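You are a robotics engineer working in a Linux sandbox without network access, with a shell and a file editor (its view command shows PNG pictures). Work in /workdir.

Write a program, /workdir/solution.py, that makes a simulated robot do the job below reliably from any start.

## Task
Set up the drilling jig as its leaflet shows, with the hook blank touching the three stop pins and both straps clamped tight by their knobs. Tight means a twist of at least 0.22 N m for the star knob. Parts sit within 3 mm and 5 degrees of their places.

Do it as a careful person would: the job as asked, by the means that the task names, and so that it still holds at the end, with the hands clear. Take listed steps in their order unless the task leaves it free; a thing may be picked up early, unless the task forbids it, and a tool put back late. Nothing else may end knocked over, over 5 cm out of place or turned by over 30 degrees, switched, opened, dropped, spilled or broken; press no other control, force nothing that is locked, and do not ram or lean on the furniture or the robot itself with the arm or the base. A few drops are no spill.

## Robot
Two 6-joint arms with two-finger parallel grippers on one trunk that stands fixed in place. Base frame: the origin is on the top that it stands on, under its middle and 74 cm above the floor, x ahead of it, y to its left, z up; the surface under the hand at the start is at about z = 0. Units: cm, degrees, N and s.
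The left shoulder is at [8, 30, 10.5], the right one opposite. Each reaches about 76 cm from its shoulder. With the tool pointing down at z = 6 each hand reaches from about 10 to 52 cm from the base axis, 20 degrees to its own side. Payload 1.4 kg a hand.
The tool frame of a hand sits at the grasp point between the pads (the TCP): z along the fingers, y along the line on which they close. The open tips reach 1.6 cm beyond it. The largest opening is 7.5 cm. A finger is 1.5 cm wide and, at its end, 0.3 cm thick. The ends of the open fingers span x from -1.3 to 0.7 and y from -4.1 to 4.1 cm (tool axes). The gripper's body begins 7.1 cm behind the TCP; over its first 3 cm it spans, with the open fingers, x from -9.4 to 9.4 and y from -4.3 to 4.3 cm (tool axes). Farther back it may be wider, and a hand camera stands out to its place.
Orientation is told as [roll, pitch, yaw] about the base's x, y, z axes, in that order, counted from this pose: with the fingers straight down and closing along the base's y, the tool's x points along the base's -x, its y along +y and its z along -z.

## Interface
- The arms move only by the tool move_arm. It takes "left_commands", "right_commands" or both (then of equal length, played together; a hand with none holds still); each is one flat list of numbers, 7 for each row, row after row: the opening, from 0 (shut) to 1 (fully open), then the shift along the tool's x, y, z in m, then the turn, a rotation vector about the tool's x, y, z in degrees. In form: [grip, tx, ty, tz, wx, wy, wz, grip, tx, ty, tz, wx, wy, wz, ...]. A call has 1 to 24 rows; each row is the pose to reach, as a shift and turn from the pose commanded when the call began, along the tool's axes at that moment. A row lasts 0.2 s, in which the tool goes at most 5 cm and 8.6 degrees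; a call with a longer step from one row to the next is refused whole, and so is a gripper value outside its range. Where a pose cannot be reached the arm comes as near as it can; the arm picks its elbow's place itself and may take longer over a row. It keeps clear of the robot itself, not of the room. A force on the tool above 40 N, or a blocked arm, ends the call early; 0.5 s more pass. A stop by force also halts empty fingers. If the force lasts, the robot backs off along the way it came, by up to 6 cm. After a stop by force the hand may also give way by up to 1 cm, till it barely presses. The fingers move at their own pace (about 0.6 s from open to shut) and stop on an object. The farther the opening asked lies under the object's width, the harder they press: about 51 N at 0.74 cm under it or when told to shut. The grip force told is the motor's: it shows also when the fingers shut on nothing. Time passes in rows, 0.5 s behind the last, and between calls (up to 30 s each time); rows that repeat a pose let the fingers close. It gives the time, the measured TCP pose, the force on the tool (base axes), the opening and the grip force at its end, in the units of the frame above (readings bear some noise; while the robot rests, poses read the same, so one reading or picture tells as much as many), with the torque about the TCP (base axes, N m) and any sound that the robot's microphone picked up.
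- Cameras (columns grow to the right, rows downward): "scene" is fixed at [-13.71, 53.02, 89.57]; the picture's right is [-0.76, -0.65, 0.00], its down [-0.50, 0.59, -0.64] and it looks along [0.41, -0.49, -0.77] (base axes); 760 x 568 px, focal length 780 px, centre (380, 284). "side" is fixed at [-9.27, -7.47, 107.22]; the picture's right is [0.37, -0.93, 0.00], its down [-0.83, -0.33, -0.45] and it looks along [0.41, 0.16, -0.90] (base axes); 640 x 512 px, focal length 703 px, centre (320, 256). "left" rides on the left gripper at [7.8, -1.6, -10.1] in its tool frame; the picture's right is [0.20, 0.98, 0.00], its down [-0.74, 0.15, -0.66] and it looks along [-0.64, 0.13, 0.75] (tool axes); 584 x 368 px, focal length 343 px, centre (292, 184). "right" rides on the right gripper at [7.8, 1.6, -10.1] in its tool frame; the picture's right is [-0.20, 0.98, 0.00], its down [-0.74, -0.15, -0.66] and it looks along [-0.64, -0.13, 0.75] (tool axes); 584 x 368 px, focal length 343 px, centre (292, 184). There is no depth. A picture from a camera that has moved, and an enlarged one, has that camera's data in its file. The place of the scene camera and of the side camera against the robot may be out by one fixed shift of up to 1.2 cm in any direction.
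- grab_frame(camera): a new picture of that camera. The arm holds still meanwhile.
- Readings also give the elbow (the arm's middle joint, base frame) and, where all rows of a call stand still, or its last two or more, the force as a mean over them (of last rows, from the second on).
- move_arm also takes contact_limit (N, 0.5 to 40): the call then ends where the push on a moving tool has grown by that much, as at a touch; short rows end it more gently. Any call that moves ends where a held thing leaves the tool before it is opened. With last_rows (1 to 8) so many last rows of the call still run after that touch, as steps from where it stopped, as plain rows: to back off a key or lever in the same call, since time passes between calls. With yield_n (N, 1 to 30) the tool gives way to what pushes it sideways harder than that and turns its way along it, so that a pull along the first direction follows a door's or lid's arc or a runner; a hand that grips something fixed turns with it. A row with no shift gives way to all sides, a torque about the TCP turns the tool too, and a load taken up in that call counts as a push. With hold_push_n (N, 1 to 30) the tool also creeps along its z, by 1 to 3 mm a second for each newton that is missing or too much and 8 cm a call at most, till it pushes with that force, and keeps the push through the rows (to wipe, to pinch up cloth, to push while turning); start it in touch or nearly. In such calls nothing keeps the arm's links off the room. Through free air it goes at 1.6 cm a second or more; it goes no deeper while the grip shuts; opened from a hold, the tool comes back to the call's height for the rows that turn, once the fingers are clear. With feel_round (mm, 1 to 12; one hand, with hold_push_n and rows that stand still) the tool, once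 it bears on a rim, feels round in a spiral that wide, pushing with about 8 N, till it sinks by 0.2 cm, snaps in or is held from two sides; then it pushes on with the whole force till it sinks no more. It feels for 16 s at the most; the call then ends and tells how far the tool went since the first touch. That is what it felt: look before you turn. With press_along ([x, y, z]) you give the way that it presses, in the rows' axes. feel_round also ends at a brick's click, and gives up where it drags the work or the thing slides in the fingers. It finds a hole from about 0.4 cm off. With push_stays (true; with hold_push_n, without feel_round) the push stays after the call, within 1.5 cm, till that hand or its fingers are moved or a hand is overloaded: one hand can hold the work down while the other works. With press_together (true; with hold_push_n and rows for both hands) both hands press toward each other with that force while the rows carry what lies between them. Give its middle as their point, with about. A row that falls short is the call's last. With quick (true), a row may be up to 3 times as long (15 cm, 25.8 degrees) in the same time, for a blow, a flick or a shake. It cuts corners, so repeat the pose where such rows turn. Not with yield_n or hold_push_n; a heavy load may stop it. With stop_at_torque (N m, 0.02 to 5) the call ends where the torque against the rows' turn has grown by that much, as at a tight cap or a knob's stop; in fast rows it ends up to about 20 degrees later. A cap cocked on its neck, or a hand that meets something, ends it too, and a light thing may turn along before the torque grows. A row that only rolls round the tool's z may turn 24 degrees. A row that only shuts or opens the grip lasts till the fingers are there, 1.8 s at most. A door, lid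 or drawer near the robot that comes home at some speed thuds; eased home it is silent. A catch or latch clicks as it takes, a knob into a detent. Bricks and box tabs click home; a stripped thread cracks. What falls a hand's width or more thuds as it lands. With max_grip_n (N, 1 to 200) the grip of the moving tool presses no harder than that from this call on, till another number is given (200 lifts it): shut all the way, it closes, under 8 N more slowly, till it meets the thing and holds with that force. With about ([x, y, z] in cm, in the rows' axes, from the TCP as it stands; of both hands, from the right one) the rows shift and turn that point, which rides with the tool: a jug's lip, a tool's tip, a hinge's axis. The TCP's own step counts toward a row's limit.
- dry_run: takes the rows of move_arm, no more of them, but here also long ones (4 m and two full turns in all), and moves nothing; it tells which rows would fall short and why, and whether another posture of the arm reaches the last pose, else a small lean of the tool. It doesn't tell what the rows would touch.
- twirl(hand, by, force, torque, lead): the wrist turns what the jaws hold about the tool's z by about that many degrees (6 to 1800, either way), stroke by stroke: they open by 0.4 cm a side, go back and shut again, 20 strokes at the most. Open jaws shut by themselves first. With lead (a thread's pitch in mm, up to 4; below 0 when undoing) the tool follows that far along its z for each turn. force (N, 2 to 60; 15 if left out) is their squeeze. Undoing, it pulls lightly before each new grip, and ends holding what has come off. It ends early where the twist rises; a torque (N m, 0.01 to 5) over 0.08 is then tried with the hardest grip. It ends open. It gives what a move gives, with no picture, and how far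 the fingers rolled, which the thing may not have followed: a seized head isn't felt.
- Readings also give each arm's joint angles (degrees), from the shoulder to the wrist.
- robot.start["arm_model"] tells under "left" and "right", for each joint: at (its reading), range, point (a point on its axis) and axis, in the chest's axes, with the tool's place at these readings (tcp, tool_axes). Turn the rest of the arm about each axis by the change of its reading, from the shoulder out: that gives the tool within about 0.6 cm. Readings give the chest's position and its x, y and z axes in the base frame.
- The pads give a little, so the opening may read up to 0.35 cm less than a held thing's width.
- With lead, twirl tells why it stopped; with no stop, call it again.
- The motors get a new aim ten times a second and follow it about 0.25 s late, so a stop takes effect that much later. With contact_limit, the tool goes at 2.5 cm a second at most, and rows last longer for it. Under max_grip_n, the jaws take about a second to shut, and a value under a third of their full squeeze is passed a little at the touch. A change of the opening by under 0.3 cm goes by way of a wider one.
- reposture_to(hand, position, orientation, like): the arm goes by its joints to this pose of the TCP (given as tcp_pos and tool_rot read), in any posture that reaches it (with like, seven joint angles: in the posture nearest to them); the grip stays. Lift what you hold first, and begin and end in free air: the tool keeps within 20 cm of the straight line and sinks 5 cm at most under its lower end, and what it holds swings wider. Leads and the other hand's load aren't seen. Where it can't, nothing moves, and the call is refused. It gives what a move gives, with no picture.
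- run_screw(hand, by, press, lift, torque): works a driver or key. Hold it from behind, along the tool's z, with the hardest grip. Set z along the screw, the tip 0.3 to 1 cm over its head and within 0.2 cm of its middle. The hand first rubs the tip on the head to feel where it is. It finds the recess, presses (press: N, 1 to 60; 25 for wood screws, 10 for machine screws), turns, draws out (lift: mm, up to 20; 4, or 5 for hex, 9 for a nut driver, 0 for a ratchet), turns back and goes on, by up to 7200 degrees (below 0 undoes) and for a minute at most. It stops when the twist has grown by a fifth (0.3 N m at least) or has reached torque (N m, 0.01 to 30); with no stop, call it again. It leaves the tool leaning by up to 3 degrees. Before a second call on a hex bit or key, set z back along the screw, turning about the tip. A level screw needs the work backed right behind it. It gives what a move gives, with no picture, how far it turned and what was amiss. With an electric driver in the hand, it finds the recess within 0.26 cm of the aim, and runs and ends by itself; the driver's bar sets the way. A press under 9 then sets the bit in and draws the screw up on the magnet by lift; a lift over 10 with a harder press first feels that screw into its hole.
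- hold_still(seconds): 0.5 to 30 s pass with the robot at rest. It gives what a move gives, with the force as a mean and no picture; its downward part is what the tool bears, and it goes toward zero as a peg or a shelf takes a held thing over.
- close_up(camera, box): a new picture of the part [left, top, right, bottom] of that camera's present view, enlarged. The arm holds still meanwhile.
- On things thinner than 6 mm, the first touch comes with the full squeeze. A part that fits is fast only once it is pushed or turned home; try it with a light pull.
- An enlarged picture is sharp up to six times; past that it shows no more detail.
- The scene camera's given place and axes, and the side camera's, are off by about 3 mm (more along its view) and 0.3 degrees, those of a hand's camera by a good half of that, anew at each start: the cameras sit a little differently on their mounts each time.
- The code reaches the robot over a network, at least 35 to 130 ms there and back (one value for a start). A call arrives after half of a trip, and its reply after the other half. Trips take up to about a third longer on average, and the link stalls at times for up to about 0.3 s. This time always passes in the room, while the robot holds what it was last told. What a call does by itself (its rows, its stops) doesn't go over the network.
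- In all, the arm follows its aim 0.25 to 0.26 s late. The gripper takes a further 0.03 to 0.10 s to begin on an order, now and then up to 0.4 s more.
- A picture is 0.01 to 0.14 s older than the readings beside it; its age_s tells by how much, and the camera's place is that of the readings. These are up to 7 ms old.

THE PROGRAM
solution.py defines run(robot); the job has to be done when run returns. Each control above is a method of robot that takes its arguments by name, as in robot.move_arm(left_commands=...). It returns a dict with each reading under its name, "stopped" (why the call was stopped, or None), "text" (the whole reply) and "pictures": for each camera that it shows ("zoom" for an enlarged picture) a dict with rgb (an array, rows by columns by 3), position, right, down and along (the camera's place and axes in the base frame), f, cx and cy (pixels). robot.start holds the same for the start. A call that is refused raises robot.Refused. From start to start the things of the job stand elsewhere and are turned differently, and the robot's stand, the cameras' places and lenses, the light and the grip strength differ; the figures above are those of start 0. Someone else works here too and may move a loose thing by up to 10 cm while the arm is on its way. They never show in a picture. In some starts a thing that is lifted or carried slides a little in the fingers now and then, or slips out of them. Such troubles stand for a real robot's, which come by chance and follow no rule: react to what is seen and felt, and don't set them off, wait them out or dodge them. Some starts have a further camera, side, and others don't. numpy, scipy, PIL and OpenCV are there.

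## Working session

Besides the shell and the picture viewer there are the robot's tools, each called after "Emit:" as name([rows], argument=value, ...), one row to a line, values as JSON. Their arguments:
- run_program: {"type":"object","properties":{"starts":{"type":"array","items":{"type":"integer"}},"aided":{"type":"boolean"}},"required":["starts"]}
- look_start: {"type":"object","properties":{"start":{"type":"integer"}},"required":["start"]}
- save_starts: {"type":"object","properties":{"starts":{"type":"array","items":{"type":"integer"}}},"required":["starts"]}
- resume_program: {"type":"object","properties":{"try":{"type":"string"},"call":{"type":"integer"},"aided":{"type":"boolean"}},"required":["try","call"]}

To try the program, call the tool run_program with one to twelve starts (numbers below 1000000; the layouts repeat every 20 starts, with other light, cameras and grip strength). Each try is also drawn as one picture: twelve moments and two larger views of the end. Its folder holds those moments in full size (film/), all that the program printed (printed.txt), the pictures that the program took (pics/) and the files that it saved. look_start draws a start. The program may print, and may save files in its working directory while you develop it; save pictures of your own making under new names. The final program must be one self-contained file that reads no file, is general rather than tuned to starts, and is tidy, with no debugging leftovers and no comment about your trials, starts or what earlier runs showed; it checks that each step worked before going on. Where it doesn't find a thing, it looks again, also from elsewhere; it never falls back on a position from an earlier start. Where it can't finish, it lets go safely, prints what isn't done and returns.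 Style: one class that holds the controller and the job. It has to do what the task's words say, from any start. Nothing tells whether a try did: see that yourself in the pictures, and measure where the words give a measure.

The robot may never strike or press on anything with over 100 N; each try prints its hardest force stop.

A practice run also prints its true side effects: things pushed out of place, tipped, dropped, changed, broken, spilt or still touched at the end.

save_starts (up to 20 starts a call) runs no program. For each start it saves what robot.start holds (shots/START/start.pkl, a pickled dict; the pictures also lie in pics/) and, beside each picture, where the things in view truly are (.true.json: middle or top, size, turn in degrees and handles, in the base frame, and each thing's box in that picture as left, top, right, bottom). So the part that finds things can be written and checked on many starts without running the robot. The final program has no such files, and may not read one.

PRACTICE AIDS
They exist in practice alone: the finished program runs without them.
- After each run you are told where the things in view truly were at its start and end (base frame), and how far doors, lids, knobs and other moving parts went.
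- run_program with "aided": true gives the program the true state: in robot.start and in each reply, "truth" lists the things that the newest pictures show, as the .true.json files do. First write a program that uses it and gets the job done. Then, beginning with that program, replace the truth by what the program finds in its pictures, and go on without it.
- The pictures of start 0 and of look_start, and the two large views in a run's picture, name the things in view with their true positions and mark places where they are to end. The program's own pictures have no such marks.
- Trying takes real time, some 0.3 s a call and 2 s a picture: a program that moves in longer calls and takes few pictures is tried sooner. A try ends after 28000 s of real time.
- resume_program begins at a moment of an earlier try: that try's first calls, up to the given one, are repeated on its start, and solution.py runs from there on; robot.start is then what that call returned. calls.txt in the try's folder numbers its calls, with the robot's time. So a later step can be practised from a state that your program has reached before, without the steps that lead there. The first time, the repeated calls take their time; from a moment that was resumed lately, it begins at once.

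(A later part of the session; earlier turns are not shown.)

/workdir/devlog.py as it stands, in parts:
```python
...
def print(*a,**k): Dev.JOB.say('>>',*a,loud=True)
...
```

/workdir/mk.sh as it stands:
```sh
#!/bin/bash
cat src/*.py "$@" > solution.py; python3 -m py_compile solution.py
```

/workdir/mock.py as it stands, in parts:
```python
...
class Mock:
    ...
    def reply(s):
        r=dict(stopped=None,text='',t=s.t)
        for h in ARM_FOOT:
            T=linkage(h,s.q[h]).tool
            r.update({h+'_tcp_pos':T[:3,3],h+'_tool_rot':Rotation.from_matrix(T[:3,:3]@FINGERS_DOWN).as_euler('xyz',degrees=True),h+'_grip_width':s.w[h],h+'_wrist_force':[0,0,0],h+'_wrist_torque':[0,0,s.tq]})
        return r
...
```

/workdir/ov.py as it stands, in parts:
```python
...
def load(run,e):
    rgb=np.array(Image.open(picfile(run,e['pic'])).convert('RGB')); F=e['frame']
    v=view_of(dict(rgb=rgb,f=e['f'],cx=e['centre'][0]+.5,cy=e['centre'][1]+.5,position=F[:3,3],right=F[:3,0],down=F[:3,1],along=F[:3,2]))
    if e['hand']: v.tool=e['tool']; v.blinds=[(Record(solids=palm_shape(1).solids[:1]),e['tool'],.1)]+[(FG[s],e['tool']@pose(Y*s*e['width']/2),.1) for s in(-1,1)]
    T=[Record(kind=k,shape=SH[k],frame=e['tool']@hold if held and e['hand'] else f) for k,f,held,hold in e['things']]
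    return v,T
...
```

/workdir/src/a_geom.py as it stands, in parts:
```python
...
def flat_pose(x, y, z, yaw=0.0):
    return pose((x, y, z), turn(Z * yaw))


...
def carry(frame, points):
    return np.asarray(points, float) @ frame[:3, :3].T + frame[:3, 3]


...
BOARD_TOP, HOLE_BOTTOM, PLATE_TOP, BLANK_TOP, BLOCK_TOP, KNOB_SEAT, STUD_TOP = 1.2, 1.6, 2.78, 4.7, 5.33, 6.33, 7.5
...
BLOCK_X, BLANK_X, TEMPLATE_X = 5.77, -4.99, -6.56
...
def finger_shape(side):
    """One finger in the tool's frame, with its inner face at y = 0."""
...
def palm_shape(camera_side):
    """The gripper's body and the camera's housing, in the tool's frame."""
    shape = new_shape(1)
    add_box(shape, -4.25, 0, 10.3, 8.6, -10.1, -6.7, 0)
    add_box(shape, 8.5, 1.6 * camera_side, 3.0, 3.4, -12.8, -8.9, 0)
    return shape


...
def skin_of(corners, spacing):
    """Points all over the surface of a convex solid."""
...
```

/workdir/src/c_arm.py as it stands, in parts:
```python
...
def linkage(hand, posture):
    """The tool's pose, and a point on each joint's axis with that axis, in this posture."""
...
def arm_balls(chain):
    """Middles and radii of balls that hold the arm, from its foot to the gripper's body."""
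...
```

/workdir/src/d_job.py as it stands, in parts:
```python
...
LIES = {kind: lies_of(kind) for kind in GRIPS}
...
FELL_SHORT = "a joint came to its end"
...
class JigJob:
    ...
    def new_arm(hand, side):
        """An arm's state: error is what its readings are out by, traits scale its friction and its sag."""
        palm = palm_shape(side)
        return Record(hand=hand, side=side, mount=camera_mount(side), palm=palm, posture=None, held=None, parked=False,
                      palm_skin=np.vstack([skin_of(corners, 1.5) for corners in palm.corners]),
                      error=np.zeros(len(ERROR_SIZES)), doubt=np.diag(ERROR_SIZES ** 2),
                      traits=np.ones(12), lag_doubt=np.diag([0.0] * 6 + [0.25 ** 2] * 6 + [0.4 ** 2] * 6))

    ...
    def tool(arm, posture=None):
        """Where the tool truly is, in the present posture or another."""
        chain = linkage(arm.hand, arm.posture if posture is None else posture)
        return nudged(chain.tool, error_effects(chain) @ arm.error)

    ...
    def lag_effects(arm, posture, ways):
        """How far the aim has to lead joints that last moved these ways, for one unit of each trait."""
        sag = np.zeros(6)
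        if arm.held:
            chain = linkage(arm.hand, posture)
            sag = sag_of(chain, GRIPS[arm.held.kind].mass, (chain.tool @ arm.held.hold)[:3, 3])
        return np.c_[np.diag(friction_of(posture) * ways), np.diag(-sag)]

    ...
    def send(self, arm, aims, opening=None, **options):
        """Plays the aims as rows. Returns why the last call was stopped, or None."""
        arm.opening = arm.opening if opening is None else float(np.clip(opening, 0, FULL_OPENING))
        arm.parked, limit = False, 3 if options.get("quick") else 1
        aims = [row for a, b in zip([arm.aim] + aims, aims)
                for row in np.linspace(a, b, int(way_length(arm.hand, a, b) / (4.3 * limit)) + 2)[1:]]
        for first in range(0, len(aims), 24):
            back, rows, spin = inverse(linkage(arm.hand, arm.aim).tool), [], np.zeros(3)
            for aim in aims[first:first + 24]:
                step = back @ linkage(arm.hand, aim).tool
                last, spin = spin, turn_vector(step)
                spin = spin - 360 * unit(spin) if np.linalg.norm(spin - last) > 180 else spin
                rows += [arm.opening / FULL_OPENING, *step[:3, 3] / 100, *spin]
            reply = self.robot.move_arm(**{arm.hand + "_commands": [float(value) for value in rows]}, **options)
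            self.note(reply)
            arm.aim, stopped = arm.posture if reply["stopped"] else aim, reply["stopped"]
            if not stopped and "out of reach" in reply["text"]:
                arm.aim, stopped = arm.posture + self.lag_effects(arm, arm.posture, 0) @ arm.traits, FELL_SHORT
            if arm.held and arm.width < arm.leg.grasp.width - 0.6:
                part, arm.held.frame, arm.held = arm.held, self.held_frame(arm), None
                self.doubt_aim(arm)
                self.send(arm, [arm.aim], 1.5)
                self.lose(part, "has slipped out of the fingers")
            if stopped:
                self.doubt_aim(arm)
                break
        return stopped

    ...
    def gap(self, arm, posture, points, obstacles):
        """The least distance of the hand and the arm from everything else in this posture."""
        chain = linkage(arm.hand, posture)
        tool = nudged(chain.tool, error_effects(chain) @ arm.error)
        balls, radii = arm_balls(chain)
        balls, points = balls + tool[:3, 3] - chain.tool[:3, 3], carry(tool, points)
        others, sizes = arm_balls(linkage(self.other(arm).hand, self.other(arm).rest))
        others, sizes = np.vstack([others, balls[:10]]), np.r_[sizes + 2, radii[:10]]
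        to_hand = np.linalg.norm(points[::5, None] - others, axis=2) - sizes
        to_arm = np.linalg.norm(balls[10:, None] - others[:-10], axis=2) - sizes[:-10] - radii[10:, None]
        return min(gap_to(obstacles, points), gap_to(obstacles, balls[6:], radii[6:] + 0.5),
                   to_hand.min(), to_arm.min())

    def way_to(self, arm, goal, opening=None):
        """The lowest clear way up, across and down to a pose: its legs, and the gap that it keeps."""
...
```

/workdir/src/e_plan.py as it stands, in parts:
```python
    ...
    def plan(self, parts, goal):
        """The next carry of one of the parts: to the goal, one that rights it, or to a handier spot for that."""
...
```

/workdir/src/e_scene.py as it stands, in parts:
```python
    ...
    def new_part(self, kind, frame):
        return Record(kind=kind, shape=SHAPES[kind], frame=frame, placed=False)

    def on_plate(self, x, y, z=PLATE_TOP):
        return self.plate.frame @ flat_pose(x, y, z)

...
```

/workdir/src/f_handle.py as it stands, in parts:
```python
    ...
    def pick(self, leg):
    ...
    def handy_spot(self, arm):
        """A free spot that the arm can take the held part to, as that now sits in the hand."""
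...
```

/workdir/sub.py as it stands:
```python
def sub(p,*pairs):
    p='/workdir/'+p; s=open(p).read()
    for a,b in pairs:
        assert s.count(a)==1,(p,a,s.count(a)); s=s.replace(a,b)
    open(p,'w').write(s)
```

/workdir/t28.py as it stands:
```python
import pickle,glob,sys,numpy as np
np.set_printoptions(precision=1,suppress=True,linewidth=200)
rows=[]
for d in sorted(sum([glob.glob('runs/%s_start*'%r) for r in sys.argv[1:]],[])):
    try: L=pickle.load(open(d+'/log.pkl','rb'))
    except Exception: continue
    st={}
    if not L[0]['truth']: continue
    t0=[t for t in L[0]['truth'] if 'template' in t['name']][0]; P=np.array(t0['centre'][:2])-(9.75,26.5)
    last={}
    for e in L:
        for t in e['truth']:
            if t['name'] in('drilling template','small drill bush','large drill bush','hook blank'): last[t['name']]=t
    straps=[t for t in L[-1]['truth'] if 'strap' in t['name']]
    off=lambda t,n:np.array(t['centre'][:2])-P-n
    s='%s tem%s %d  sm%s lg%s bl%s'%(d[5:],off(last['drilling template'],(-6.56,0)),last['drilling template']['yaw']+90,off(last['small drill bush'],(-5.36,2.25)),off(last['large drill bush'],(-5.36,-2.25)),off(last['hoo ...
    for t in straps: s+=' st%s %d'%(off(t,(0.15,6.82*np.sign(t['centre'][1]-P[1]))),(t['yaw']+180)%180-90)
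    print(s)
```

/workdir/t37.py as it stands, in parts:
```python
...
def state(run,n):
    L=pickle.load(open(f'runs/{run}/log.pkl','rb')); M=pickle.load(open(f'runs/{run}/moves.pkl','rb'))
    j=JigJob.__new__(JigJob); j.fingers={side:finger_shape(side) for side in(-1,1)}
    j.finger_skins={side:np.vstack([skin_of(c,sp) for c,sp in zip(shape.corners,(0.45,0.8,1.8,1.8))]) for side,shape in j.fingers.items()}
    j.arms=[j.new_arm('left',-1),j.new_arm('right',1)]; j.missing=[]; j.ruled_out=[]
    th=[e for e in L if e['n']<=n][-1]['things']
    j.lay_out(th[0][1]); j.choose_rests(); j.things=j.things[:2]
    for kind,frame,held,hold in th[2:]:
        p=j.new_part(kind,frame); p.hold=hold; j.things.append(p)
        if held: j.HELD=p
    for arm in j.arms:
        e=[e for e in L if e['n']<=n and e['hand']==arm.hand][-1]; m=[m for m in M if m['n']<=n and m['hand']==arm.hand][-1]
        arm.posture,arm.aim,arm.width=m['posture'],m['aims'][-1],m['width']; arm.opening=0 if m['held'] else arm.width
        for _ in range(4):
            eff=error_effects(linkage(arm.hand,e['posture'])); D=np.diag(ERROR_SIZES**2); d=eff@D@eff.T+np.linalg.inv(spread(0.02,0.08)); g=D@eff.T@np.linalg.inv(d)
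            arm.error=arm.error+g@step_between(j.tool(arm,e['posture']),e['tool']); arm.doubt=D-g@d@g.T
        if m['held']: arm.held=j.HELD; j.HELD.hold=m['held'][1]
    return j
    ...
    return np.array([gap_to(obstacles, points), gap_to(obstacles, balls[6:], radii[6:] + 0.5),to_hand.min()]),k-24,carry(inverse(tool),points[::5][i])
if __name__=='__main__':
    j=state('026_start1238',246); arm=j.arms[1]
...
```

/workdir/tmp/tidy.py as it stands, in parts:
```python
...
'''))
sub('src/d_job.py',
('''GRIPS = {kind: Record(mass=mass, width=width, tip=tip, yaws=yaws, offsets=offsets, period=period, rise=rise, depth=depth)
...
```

```bash
cd /workdir && for d in runs/027_*; do echo "== $d"; cut -c1-200 $d/brief.txt | grep -v "jig is set up" | tail -12; done; python3 t28.py $(ls runs | grep ^027) 2>&1 | cut -c1-200 | tail -30
```

```text
== runs/027_start1238
60|39|106s    held pin 0.49 d [0.00 -0.00 0.00 0.00 0.00 -0.00] w 0.84 true[26.89 -10.00] y-120 t1 z4.4 [26.86 -10.00 4.37]
160|68|280s >> Trouble: the small bush is not where it was.
224|93|382s    held block 0.77 d [0.01 -0.27 0.29 7.80 0.24 0.00] w 5.18 true[16.99 -24.00] y-24 t6 z0.5 [16.84 -23.91 0.74]
374|126|710s    held knob 0.88 d [0.06 -0.01 0.00 -0.11 3.10 -0.06] w 3.65 true[35.29 0.50] y70 t2 z8.9 [35.32 0.56 8.83]
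pin:l7/2 pin:l0/2 pin:l0/2 bla:l7/0 gap[0.02 0.06 0.01] push gap[-0.04 -0.05 0.02] tem:l0/1 gap[-0.05 -0.04 0.02] sma:r0r0/1 lar:r0/2 blo:r0/1 blo:r7r7/3 str:r0/1 str:r7/3 gap[-0.00 -0.00 -0.01] kno:r
== runs/027_start1340
272|87|502s    held knob 0.91 d [0.04 -0.01 0.01 -0.13 2.49 -0.04] w 3.66 true[35.49 -2.88] y70 t2 z8.9 [35.51 -2.88 8.86]
pin:l0/2 pin:l0/1 pin:l0/2 bla:l0/0 gap[-0.04 -0.01 -0.01] tem:l0/1 gap[-0.04 -0.00 -0.03] sma:r0/1 lar:l0/6 blo:r0/2 blo:r0l0/1 str:r0/1 str:r19/7 gap[-0.04 -0.01 -0.04] kno:r0/5 screw:True kno:r0l0/
== runs/027_start1441
75|34|113s    held blank 0.45 d [0.03 0.01 0.02 -0.08 0.08 0.05] w 5.46 true[34.37 39.81] y-87 t0 z2.2 [34.32 39.91 2.16]
148|57|248s    held large bush 0.82 d [0.04 -0.00 -0.05 0.01 1.95 -0.00] w 2.12 true[28.27 10.21] y-135 t2 z7.7 [28.29 10.14 7.65]
166|62|282s    held block 0.79 d [0.25 0.00 0.47 -0.03 4.21 0.04] w 5.05 true[40.17 6.41] y-90 t5 z4.0 [40.19 6.39 4.27]
272|91|482s    held knob 0.77 d [0.02 0.01 0.06 0.14 1.47 0.01] w 3.61 true[34.77 6.51] y100 t4 z8.5 [34.80 6.43 8.61]
367|107|717s    held knob 0.91 d [0.03 0.01 0.06 0.05 1.38 0.04] w 3.66 true[34.47 20.11] y120 t3 z8.7 [34.49 20.18 8.70]
pin:l0/2 pin:l0/3 pin:l0/2 bla:l0/0 gap[0.09 0.12 -0.01] push gap[-0.04 -0.05 0.01] tem:l0/1 gap[-0.05 -0.05 -0.01] sma:l0/3 lar:r13/4 blo:r13/5 blo:l-10/3 str:l7/5 str:l13/1 gap[-0.03 -0.04 0.01] kno
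== runs/027_start1543
130|51|216s >> Trouble: the large bush is not where it was.
144|56|289s    ! {} ["left hand out of reach, approached as far as the arm can: row 5 (row 5: the arm would meet the robot's body; short by 0.5 cm and 0.0 degrees)"] 3.91 3.07
146|57|290s    ! {} ["left hand out of reach, approached as far as the arm can: row 1 (row 1: the arm would meet the robot's body; short by 0.4 cm and 1.0 degrees)"] 3.91 3.07
147|57|291s    ! {} ["left hand out of reach, approached as far as the arm can: row 1 (row 1: the arm would meet the robot's body; short by 0.5 cm and 1.0 degrees)"] 3.91 3.07
148|57|292s    ! {} ["left hand out of reach, approached as far as the arm can: row 1 (row 1: the arm would meet the robot's body; short by 0.4 cm and 1.0 degrees)"] 3.91 3.07
284|93|526s    held knob 0.82 d [0.06 -0.01 -0.02 -0.07 2.53 -0.14] w 3.63 true[14.05 0.11] y-29 t2 z1.5 [13.94 0.10 1.57]
pin:l0/1 pin:l0/2 pin:l0/1 bla:l0/0 gap[-0.03 -0.03 -0.01] tem:l0/1 gap[-0.05 -0.03 -0.02] sma:r19/1 lar:l0l0/6 blo:l13/2 blo:r0l0/3 str:l7/5 str:l13/2 gap[-0.01 -0.01 0.04] kno:r0l0/11 screw:True kno
== runs/027_start1644
187|71|350s    held block 0.89 d [0.09 -0.26 0.21 7.55 -0.06 0.28] w 5.18 true[56.44 -27.56] y4 t4 z1.5 [56.54 -27.60 1.70]
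367|109|753s    held knob 0.80 d [0.04 0.00 0.08 0.09 4.82 -0.02] w 3.67 true[34.04 10.34] y109 t1 z8.8 [34.01 10.21 8.79]
pin:l0/2 pin:l0/1 pin:l0/1 bla:l0/0 gap[-0.02 0.00 -0.00] tem:l0/5 gap[-0.02 0.00 -0.01] sma:r7/3 lar:r0/3 blo:r7/1 blo:r0l0/3 str:r0/1 str:r19/2 gap[-0.01 0.00 -0.04] kno:r0/2 screw:True kno:r0l0/2 s
== runs/027_start1747
363|102|722s    held knob 0.89 d [0.06 0.01 0.05 0.09 4.37 0.05] w 3.65 true[35.21 9.73] y109 t1 z8.9 [35.12 9.68 8.97]
pin:l0/2 pin:l0/2 pin:l0/2 bla:l0/0 gap[0.04 0.09 0.00] push gap[-0.04 -0.04 0.01] tem:l0/1 gap[-0.05 -0.04 0.00] sma:r13/1 lar:l0/5 blo:r7/1 blo:r0l0/1 str:r0/1 str:r19/1 gap[-0.03 -0.05 -0.02] kno:r
== runs/027_start1848
109|43|178s >> Trouble: the small bush is not where it was.
306|94|576s    held knob 0.91 d [0.08 -0.02 0.01 -0.12 4.11 -0.20] w 3.61 true[34.77 -3.97] y61 t1 z9.0 [34.85 -3.87 8.95]
pin:l0/1 pin:l0/1 pin:l0/1 bla:l0/0 gap[-0.01 0.01 -0.01] tem:l0/1 gap[-0.02 0.01 -0.03] sma:r0r0/13 lar:l0/7 blo:r7/1 blo:r0l0/2 str:r0/5 str:r19/5 gap[0.01 0.04 -0.02] push gap[-0.02 0.01 -0.02] kno
== runs/027_start1949
154|61|247s    held block 0.81 d [0.07 -0.00 0.27 -0.06 1.54 0.02] w 5.03 true[41.19 2.81] y90 t2 z4.3 [41.14 2.74 4.39]
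171|66|279s    held block 0.80 d [-0.09 0.00 0.39 -0.17 -2.54 0.11] w 5.06 true[14.09 0.51] y180 t4 z0.7 [14.04 0.63 0.82]
pin:l0/1 pin:l0/2 pin:l0/1 bla:l0/0 gap[-0.01 0.00 0.00] tem:l0/1 gap[-0.02 -0.00 -0.01] sma:l0/1 lar:r7/2 blo:r7/2 blo:r0l0/4 str:r7/4 str:l19/1 gap[-0.05 -0.04 -0.02] kno:r0l0/1 screw:True kno:r0l0/
== runs/027_start2050
pin:r0/1 pin:r0/1 pin:l0/1 bla:r13/0 gap[-0.06 -0.04 0.10] push push gap[-0.06 -0.05 -0.01] tem:l19/1 gap[-0.03 -0.02 -0.03] sma:r0/2 lar:r0/1 blo:r0/1 blo:r19/1 str:r0/2 str:r0/2 gap[0.04 0.06 -0.04]
== runs/027_start2151
359|103|731s    held knob 0.87 d [0.05 0.00 0.01 0.09 3.49 -0.02] w 3.65 true[35.60 10.68] y169 t1 z8.9 [35.58 10.56 8.84]
pin:l0/1 pin:l0/2 pin:l0/1 bla:l0/0 gap[-0.01 -0.01 -0.01] tem:l0/1 gap[-0.01 -0.01 -0.02] sma:r-10/3 lar:l0/5 blo:r7/1 blo:r0l0/2 str:r0/1 str:r19/5 gap[0.02 0.00 0.00] kno:r0/1 screw:True kno:r0l0/6
== runs/027_start2258
315|96|605s >> Trouble: the knob is not where it was.
333|105|634s    held knob 0.80 d [0.04 0.00 0.05 -0.05 3.94 0.04] w 3.65 true[35.75 0.27] y100 t1 z8.8 [35.76 0.11 8.89]
pin:l7/5 pin:l0/2 pin:l0/2 bla:l7/0 gap[-0.05 -0.04 -0.01] tem:l0/1 gap[-0.06 -0.04 -0.02] sma:r0/1 lar:r0/1 blo:r0/1 blo:r7/4 str:r0/1 str:r7/1 gap[-0.08 -0.06 -0.03] kno:r0/2 screw:True kno:r0l0l0/5
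== runs/027_start2379
pin:l0/2 pin:l0/2 pin:l0/4 bla:l0/0 gap[-0.04 -0.01 0.00] tem:l0/1 gap[-0.05 -0.01 -0.02] sma:r7/4 lar:r0/1 blo:r7/2 blo:r0l7/1 str:r7/2 str:r25/1 gap[-0.00 0.03 -0.03] push gap[-0.01 0.02 -0.03] kno:
```

```bash
cd /workdir && cat t28.py; python3 t28.py 027 2>&1 | cut -c1-220; grep -n "" runs/027_start1543/trace.txt | sed -n '/== large/,/RESULT large/p' | cut -c1-200 | head -60
```

```text
import pickle,glob,sys,numpy as np
np.set_printoptions(precision=1,suppress=True,linewidth=200)
rows=[]
for d in sorted(sum([glob.glob('runs/%s_start*'%r) for r in sys.argv[1:]],[])):
    try: L=pickle.load(open(d+'/log.pkl','rb'))
    except Exception: continue
    st={}
    if not L[0]['truth']: continue
    t0=[t for t in L[0]['truth'] if 'template' in t['name']][0]; P=np.array(t0['centre'][:2])-(9.75,26.5)
    last={}
    for e in L:
        for t in e['truth']:
            if t['name'] in('drilling template','small drill bush','large drill bush','hook blank'): last[t['name']]=t
    straps=[t for t in L[-1]['truth'] if 'strap' in t['name']]
    off=lambda t,n:np.array(t['centre'][:2])-P-n
    s='%s tem%s %d  sm%s lg%s bl%s'%(d[5:],off(last['drilling template'],(-6.56,0)),last['drilling template']['yaw']+90,off(last['small drill bush'],(-5.36,2.25)),off(last['large drill bush'],(-5.36,-2.25)),off(last['hook blank'],(-4.99,0)))
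    for t in straps: s+=' st%s %d'%(off(t,(0.15,6.82*np.sign(t['centre'][1]-P[1]))),(t['yaw']+180)%180-90)
    print(s)
027_start1238 tem[ 0.  -0.1] 0  sm[ 0. -0.] lg[-0.1 -0.1] bl[-0.1  0. ] st[-0.   0.1] 0 st[-0.1 -0.1] 0
027_start1340 tem[-0.1  0.1] 0  sm[-0.1  0. ] lg[-0.2  0.1] bl[-0.1  0.1] st[-0.1 -0.1] 0 st[-0.1 -0.1] 0
027_start1441 tem[0. 0.] 0  sm[0.  0.1] lg[-0.1 -0.1] bl[-0.1  0. ] st[-0.1  0. ] 0 st[-0.1 -0. ] 0
027_start1543 tem[0.  0.1] 0  sm[0.  0.1] lg[-0.1  0.1] bl[-0.1  0. ] st[-0.1  0. ] 0 st[-0.1  0.1] 1
027_start1644 tem[-0.1  0. ] -1  sm[ 0. -0.] lg[-0.1 -0. ] bl[0.  0.1] st[-0.1 -0.1] 0 st[-0.  -0.1] 0
027_start1747 tem[-0.1  0. ] -1  sm[-0.1 -0. ] lg[-0.2 -0. ] bl[-0.1  0. ] st[-0.  -0.1] 0 st[-0.1 -0.1] 0
027_start1848 tem[-0.1  0. ] -1  sm[-0.1 -0. ] lg[-0.1 -0. ] bl[0.  0.1] st[-0.1 -0.1] 0 st[-0. -0.] 0
027_start1949 tem[0.1 0. ] 0  sm[ 0.  -0.1] lg[ 0. -0.] bl[0. 0.] st[-0.1 -0.1] 0 st[-0.1 -0. ] 0
027_start2050 tem[-0.1 -0.1] 0  sm[-0.1 -0.1] lg[-0.1 -0.1] bl[0.  0.1] st[0.1 0. ] 0 st[ 0.1 -0.1] 0
027_start2151 tem[-0.1  0. ] 0  sm[-0.1  0. ] lg[-0.1  0. ] bl[0.  0.1] st[-0.  0.] 0 st[-0.1 -0.1] 0
027_start2258 tem[0. 0.] 0  sm[ 0. -0.] lg[ 0.  -0.1] bl[-0.1  0.1] st[-0.  0.] 0 st[ 0.1 -0.1] 0
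027_start2379 tem[0. 0.] 0  sm[-0.1  0. ] lg[-0.1  0. ] bl[-0.1  0.1] st[-0.1  0. ] 0 st[-0.1 -0. ] 0
101:125|50|200s == large bush
102:125|50|200s   plan large bush left lean 0 final cost 1.4 [19.12 16.49 -0.00] 0.5s
103:130|51|216s    look l sure 0.64/406 c3 d [-0.06 -0.05 0.02 -0.09 0.09 -0.13] large bush 0.06/55 [0.09 0.04 0.00 -0.00 0.00 -0.00] 0.5s
104:130|51|216s >> Trouble: the large bush is not where it was.
105:134|52|222s    look l sure 0.81/808 c1 d [-0.02 0.03 0.02 -0.02 -0.06 0.06] 0.2s
106:134|52|222s    find left large bush False
107:136|53|237s    look l sure 0.82/759 c1 d [0.00 -0.01 0.01 0.02 -0.04 -0.12] 0.2s
108:136|53|237s    find left large bush False
109:139|54|255s    register scene 0.75
110:140|55|255s      confirm large bush 0.91 (was 0.93) [15.05 23.03 -0.00] tilt 0 true[15.15 23.01] y168 t0 z0.0
111:140|55|255s    find scene large bush [15.05 23.03 -0.00]
112:140|55|255s   plan large bush left lean 0 final cost 1.5 [15.05 23.03 -0.00] 0.5s
113:143|56|288s    look l sure 0.77/383 c3 d [-0.08 -0.05 0.02 -0.08 0.15 -0.03] large bush 0.86/55 [0.07 0.00 -0.00 -0.04 0.05 0.00] 0.1s
114:144|56|289s    ! {} ["left hand out of reach, approached as far as the arm can: row 5 (row 5: the arm would meet the robot's body; short by 0.5 cm and 0.0 degrees)"] 3.91 3.07
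115:145|57|289s    look l sure 0.78/251 c4 d [-0.01 0.00 0.04 0.13 0.10 -0.08] large bush 0.84/59 [0.00 -0.02 -0.00 -0.05 0.02 -0.00] 0.1s
116:146|57|290s    ! {} ["left hand out of reach, approached as far as the arm can: row 1 (row 1: the arm would meet the robot's body; short by 0.4 cm and 1.0 degrees)"] 3.91 3.07
117:147|57|291s    ! {} ["left hand out of reach, approached as far as the arm can: row 1 (row 1: the arm would meet the robot's body; short by 0.5 cm and 1.0 degrees)"] 3.91 3.07
118:148|57|292s    ! {} ["left hand out of reach, approached as far as the arm can: row 1 (row 1: the arm would meet the robot's body; short by 0.4 cm and 1.0 degrees)"] 3.91 3.07
119:151|58|294s    look l sure 0.80/247 c2 d [-0.04 -0.00 0.02 -0.03 0.06 0.07] 0.1s
120:151|58|294s    held large bush 0.78 d [0.01 0.01 0.02 -0.11 -0.19 -0.01] w 2.16 true[14.95 23.11] y168 t0 z1.0 [14.92 23.11 1.00]
121:153|59|298s    look l sure 0.79/1136 c4 d [0.05 -0.04 0.06 0.04 -0.16 -0.26] 0.1s
122:153|59|298s    held large bush 0.73 d [-0.00 0.00 -0.00 -0.00 -0.00 -0.00] w 2.16 true[30.15 10.91] y-133 t1 z6.3 [30.14 10.88 6.35]
123:154|59|301s      peck aim [0.00 0.00 0.58] at [-0.18 0.07 0.51 0.55 0.16 0.29] F [ 4.3 -2.6  7. ]
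124:155|59|303s      peck aim [0.11 -0.04 0.55] at [-0.03 0.02 0.51 0.14 -0.28 0.29] F [ 2.4 -2.1  7.5]
125:156|59|306s      peck aim [0.15 -0.08 0.51] at [0.08 -0.07 0.51 0.18 -0.19 0.01] F [ 2.8 -1.3  8. ]
126:157|59|308s      peck aim [0.14 -0.01 0.51] at [0.01 -0.10 0.51 0.04 -0.22 0.01] F [ 1.1 -0.5  6.4]
127:158|60|308s    look l sure 0.79/1120 c23 d [0.11 0.14 0.08 0.03 0.16 0.33] 0.2s
128:158|60|308s    held large bush 0.72 d [-0.00 0.00 -0.00 -0.00 -0.01 -0.00] w 2.11 true[30.05 11.21] y-132 t1 z5.3 [30.02 11.18 5.27]
129:159|60|311s      peck aim [0.14 0.05 0.51] at [0.07 0.01 0.55 0.16 -0.23 0.08] F [-2.7  1.9  4.7]
130:160|60|313s      peck aim [0.10 0.10 0.51] at [-0.06 0.08 -0.03 0.37 -0.13 0.28] F [ 0.  -0.5  3.5]
131:161|60|314s      lowered large bush [-0.03 0.04 0.06 -0.03 -0.35 0.18] F [ 3.1 -2.1  4.1]
132:164|61|317s    look l sure 0.72/1293 c6 d [0.09 0.00 0.05 0.02 0.07 0.07] large bush 0.77/56 [-0.01 0.05 0.02 -0.62 -0.40 -0.00] 0.7s
133:164|61|317s RESULT large bush l0l0 pecks 6 [-0.01 0.05 0.01] tilt 0.7 0.77 true[29.85 11.31] y-132 t0 z4.7
```

View /workdir/runs/027_start1238/film.png

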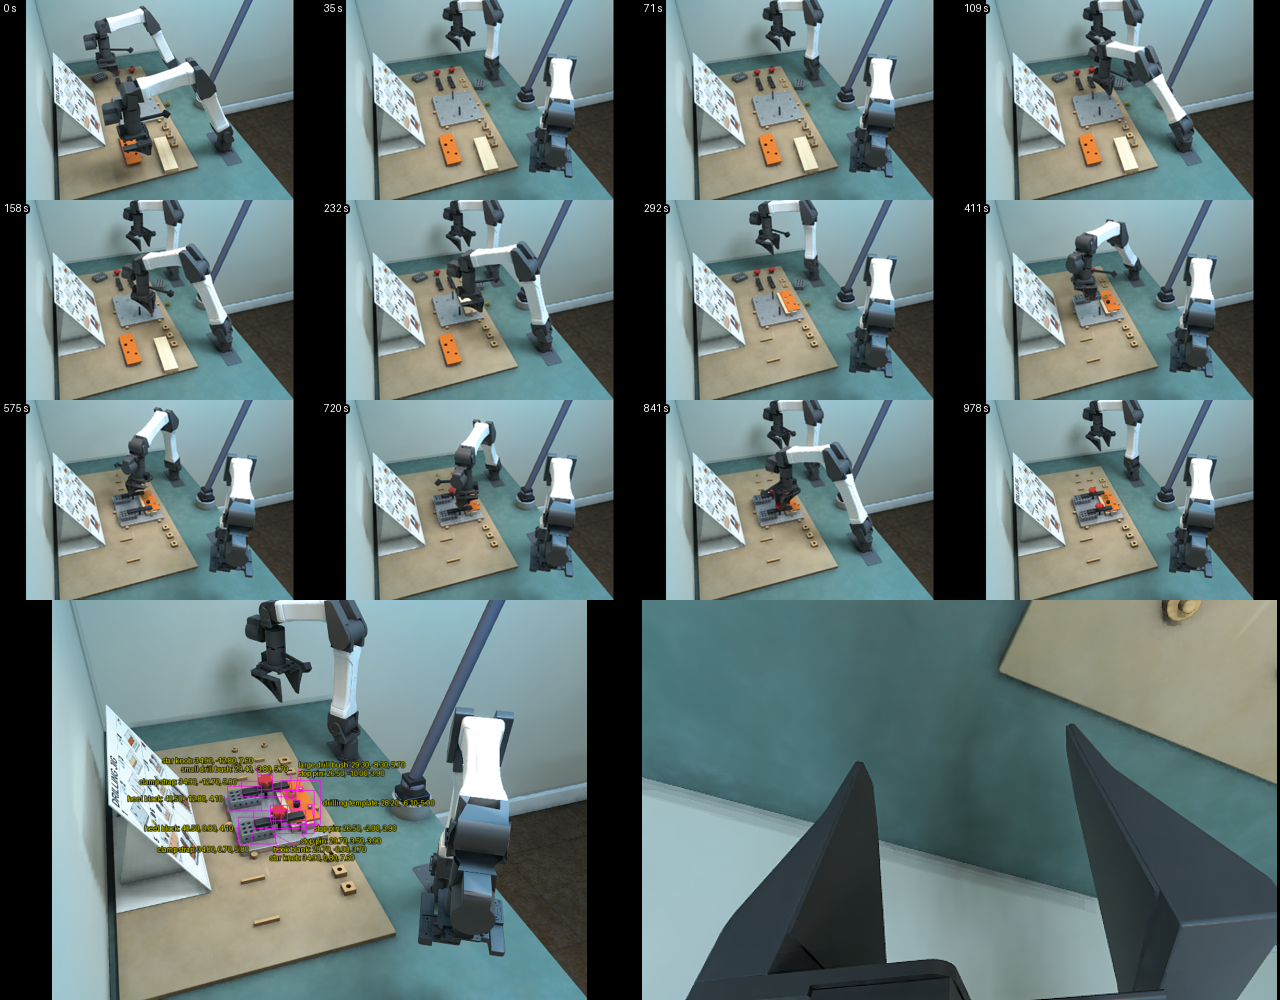

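```bash
cd /workdir && cat > t40.py <<'EOF'
exec(open('t37.py').read().split("if __name__")[0])
import glob,re
FG={s:finger_shape(s) for s in(-1,1)}
fs={s:np.vstack([skin_of(c,sp) for c,sp in zip(FG[s].corners,(0.45,0.8,1.8,1.8))]) for s in(-1,1)}
SK={h:np.vstack([skin_of(c,1.5) for c in palm_shape(s).corners]) for h,s in(('left',-1),('right',1))}
def selfgap(hand,p,w):
    ch=linkage(hand,p); balls,radii=arm_balls(ch)
    pts=np.vstack([SK[hand]]+[k+Y*s*w/2 for s,k in fs.items()])
    d=np.linalg.norm(carry(ch.tool,pts)[:,None]-balls[:10],axis=2)-radii[:10]; i,j=np.unravel_index(d.argmin(),d.shape)
    e=np.linalg.norm(balls[17:,None]-balls[:10],axis=2)-radii[:10]-radii[17:,None]; a,b=np.unravel_index(e.argmin(),e.shape)
    return d.min(),d[::5].min(),pts[i],j,e.min(),a+17,b
for f in sorted(glob.glob('runs/0[12]*/trace.txt')):
    ns=[int(l.split('|')[0]) for l in open(f) if "meet the robot's body" in l]
    if not ns: continue
    M=pickle.load(open(f.replace('trace.txt','moves.pkl'),'rb'))
    for m in M:
        if m['n'] in ns[:6]:
            r=selfgap(m['hand'],m['posture'],m['width']); r2=selfgap(m['hand'],m['aims'][-1],m['width'])
            print(f[5:20],m['n'],m['hand'][0],m['posture'].round(0),'hand %.1f/%.1f'%r[:2],r[2].round(1),r[3],'wrist %.1f'%r[4],r[5],r[6],'| aim %.1f %.1f'%(r2[0],r2[4]))
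print('closest allowed:')
rows=[]
for f in sorted(glob.glob('runs/02[0267]*/moves.pkl')):
    for m in pickle.load(open(f,'rb')):
        p=m['aims'][-1]
        if not m['stopped'] and p[1]<-15:
            r=selfgap(m['hand'],p,m['width']); rows.append((min(r[0],r[4]),f[5:20],m['n'],m['hand'][0],p.round(0),'hand %.1f'%r[0],r[2].round(1),r[3],'wrist %.1f'%r[4],r[5],r[6]))
seen=set()
for r in sorted(rows,key=lambda r:r[0]):
    if r[1] not in seen and len(seen)<10: seen.add(r[1]); print(*r[1:])
EOF
python3 t40.py
```

```text
011_start11/tra 141 r [-32. -39. 125.  87.   9.  13.] hand 0.9/0.9 [ 0.6 -1.9  1.6] 2 wrist 9.0 23 4 | aim -0.3 7.8
026_start1238/t 212 r [ 30. -27. 145.  60.   8. -38.] hand -0.9/0.2 [ 7.   3.3 -8.9] 2 wrist 5.3 23 2 | aim -1.3 5.0
026_start1238/t 213 r [ 30. -27. 145.  60.   8. -38.] hand -0.9/0.2 [ 7.   3.3 -8.9] 2 wrist 5.3 23 2 | aim -1.3 5.0
026_start1238/t 214 r [ 30. -27. 145.  60.   8. -38.] hand -0.9/0.2 [ 7.   3.3 -8.9] 2 wrist 5.3 23 2 | aim -0.9 5.3
026_start1238/t 237 r [ 27. -29. 145.  61.   8. -39.] hand -0.9/0.3 [ 7.   3.3 -8.9] 2 wrist 4.8 23 2 | aim -1.1 4.6
026_start1238/t 238 r [ 27. -29. 145.  61.   8. -39.] hand -0.9/0.3 [ 7.   3.3 -8.9] 2 wrist 4.8 23 2 | aim -1.2 4.5
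026_start1238/t 239 r [ 27. -29. 145.  61.   8. -39.] hand -0.9/0.3 [ 7.   3.3 -8.9] 2 wrist 4.8 23 2 | aim -0.9 4.8
027_start1543/t 144 l [-57. -30. 148.  59.   2.  37.] hand -0.4/0.3 [ 7.  -3.3 -8.9] 2 wrist 3.9 23 2 | aim -0.6 3.8
027_start1543/t 146 l [-57. -30. 148.  59.   2.  37.] hand -0.4/0.3 [ 7.  -3.3 -8.9] 2 wrist 3.9 23 2 | aim -0.6 3.8
027_start1543/t 147 l [-57. -30. 148.  59.   2.  37.] hand -0.4/0.3 [ 7.  -3.3 -8.9] 2 wrist 3.9 23 2 | aim -0.6 3.8
027_start1543/t 148 l [-57. -30. 148.  59.   2.  37.] hand -0.4/0.3 [ 7.  -3.3 -8.9] 2 wrist 3.9 23 2 | aim -0.6 3.8
closest allowed:
026_start1238/m 235 r [ 28. -29. 145.  60.   8. -38.] hand -1.1 [ 7.   3.3 -8.9] 2 wrist 4.9 23 2
026_start718/mo 169 r [ 27. -23. 146.  58.  12. -41.] hand -0.8 [ 7.   3.3 -8.9] 2 wrist 5.3 23 2
020_start38/mov 160 r [ 26. -22. 145.  58.  12. -41.] hand -0.7 [ 7.   3.3 -8.9] 2 wrist 5.4 23 2
027_start2258/m 166 r [ 26. -22. 145.  58.  12. -41.] hand -0.7 [ 7.   3.3 -8.9] 2 wrist 5.4 23 2
027_start1543/m 149 l [-57. -30. 148.  59.   2.  37.] hand -0.4 [ 7.  -3.3 -8.9] 2 wrist 3.9 23 2
026_start1126/m 37 l [ -3. -16. 135.  60.  -1.  -6.] hand -0.4 [10.   0.1 -8.9] 2 wrist 9.4 23 2
027_start1238/m 220 r [ 21. -17. 142.  61.  17. -48.] hand 0.3 [ 7.   3.3 -8.9] 2 wrist 6.2 23 2
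020_start48/mov 126 r [-24. -19. 141.  51.  -1.  18.] hand 0.6 [10.  -0.1 -8.9] 2 wrist 8.6 17 6
020_start32/mov 181 r [ -4. -42. 153.  27. -16.  17.] hand 1.4 [ 10.   -0.1 -12.8] 2 wrist 5.6 17 5
027_start1747/m 164 r [ 52. -28. 148.  53.  -1. -64.] hand 1.5 [ 0.9  5.7 -9. ] 2 wrist 5.1 23 2
```

```bash
cd /workdir && cp -r src old/src_027 && python3 - <<'EOF'
from sub import sub
sub('src/d_job.py',
('''        """An arm's state: error is what its readings are out by, traits scale its friction and its sag."""
''','''        """An arm's state: error is what its readings are out by, traits scale its friction and its sag.

        berth is the extra distance that the hand keeps from the arm's foot once the robot has held it back there.
        """
'''),
('''                      palm_skin=np.vstack([skin_of(corners, 1.5) for corners in palm.corners]),
''','''                      palm_skin=np.vstack([skin_of(corners, 1.5) for corners in palm.corners]), berth=0.0,
'''),
('''                arm.aim, stopped = arm.posture + self.lag_effects(arm, arm.posture, 0) @ arm.traits, FELL_SHORT
''','''                arm.aim, stopped = arm.posture + self.lag_effects(arm, arm.posture, 0) @ arm.traits, FELL_SHORT
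                arm.berth = min(arm.berth + 0.2 * ("robot's body" in reply["text"]), 1.0)
'''),
("np.r_[sizes + 2, radii[:10]]","np.r_[sizes + 2, radii[:10] + arm.berth]"))
EOF
cat > t41.py <<'EOF'
exec(open('t37.py').read().split("if __name__")[0])
for run,n,kind,goal in (('027_start1543',141,'large bush',(-5.36,-2.25,BLANK_TOP)),('026_start1238',201,'block',(BLOCK_X,6.82,PLATE_TOP))):
  for berth in (0,0.4,1.0):
    j=state(run,n)
    for a in j.arms: a.berth=berth
    if kind=='large bush' and not any(t.kind==kind for t in j.things): j.things.append(j.new_part(kind,flat_pose(15.05,23.03,0)))
    part=min((t for t in j.things if t.kind==kind),key=lambda t:t.frame[0,3])
    try:
        l=j.plan([part],j.on_plate(*goal)); print(run,berth,part.frame[:3,3],l.arm.hand,l.grasp.lean,l.pick.roll,l.final,round(l.cost,1),l.pick.posture)
    except Trouble as t: print(run,berth,t)
for berth in (1.0,):
    j=state('026_start1238',241); arm=j.arms[1]; arm.berth=berth; j.arms[0].parked=True
    lie=LIES['block'][0]; arm.leg=Record(part=arm.held,lie=lie,grasp=[g for g in lie.grasps if g.lean==7][1])
    print(j.handy_spot(arm)[:3,3], j.way_to(arm,j.tool(arm,arm.rest)).gap)
EOF
python3 t41.py
```

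```text
027_start1543 0 [15.05 23.03 -0.  ] left 0 0 True 1.2 [-31.01 -27.37 147.49  56.47   1.46 -27.47]
027_start1543 0.4 [15.05 23.03 -0.  ] left 0 0 True 1.4 [-31.01 -27.37 147.49  56.47   1.46 -27.47]
027_start1543 1.0 [15.05 23.03 -0.  ] left -10 0 True 1.9 [-26.19 -15.98 142.89  58.78  -2.66 -22.37]
026_start1238 0 [ 16.95 -24.18  -0.1 ] right 7 -7 True 5.7 [ 25.06 -23.56 144.75  59.16  11.53 -42.45]
026_start1238 0.4 [ 16.95 -24.18  -0.1 ] right 7 -14 True 6.3 [ 19.71 -17.44 141.39  62.58  16.3  -49.01]
026_start1238 1.0 [ 16.95 -24.18  -0.1 ] right 7 -14 True 7.5 [ 19.71 -17.44 141.39  62.58  16.3  -49.01]
[14.  0.  0.] 2.482689993431226
```

```bash
cd /workdir && ./mk.sh && awk 'length>120{print FILENAME": "FNR": "length}' solution.py; grep -n -i "open(\|pickle\|truth\|debug\|trial\|import " solution.py; grep -n "print(" solution.py; grep -c "^class " solution.py; grep -n "^class " solution.py; python3 -m pyflakes solution.py 2>&1 | head; sed -n 1,30p solution.py; cp solution.py old/solution_028.py; cp -r src old/src_028; md5sum solution.py
```

```text
2:from itertools import product
3:from types import SimpleNamespace as Record
5:import cv2
6:import numpy as np
7:from scipy.optimize import linprog
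8:from scipy.spatial import ConvexHull
9:from scipy.spatial.transform import Rotation
1904:            print(f"Trouble: {trouble}.")
1999:            print(f"Cannot go on: {trouble}.")
2003:            print(f"The hands could not be taken clear: {trouble}.")
2004:        print("Not done: " + "; ".join(left) + "." if left else "The jig is set up.")
1
814:class JigJob:
python3.13: No module named pyflakes
"""Sets up the drilling jig as its leaflet shows (lengths in cm, angles in degrees)."""
from itertools import product
from types import SimpleNamespace as Record

import cv2
import numpy as np
from scipy.optimize import linprog
from scipy.spatial import ConvexHull
from scipy.spatial.transform import Rotation

X, Y, Z = np.eye(3)
BALL = np.vstack([np.eye(3), -np.eye(3), np.array(np.meshgrid(*[(-0.58, 0.58)] * 3)).reshape(3, -1).T])


# ---------------------------------------------------------------- poses

def turn(vector):
    return Rotation.from_rotvec(vector, degrees=True).as_matrix()


def turn_vector(matrix):
    return Rotation.from_matrix(matrix[:3, :3]).as_rotvec(degrees=True)


def pose(position=(0, 0, 0), matrix=np.eye(3)):
    out = np.eye(4)
    out[:3, :3], out[:3, 3] = matrix, position
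    return out


891588ae341da0e7d73e5cd3b2adcd49  solution.py
```

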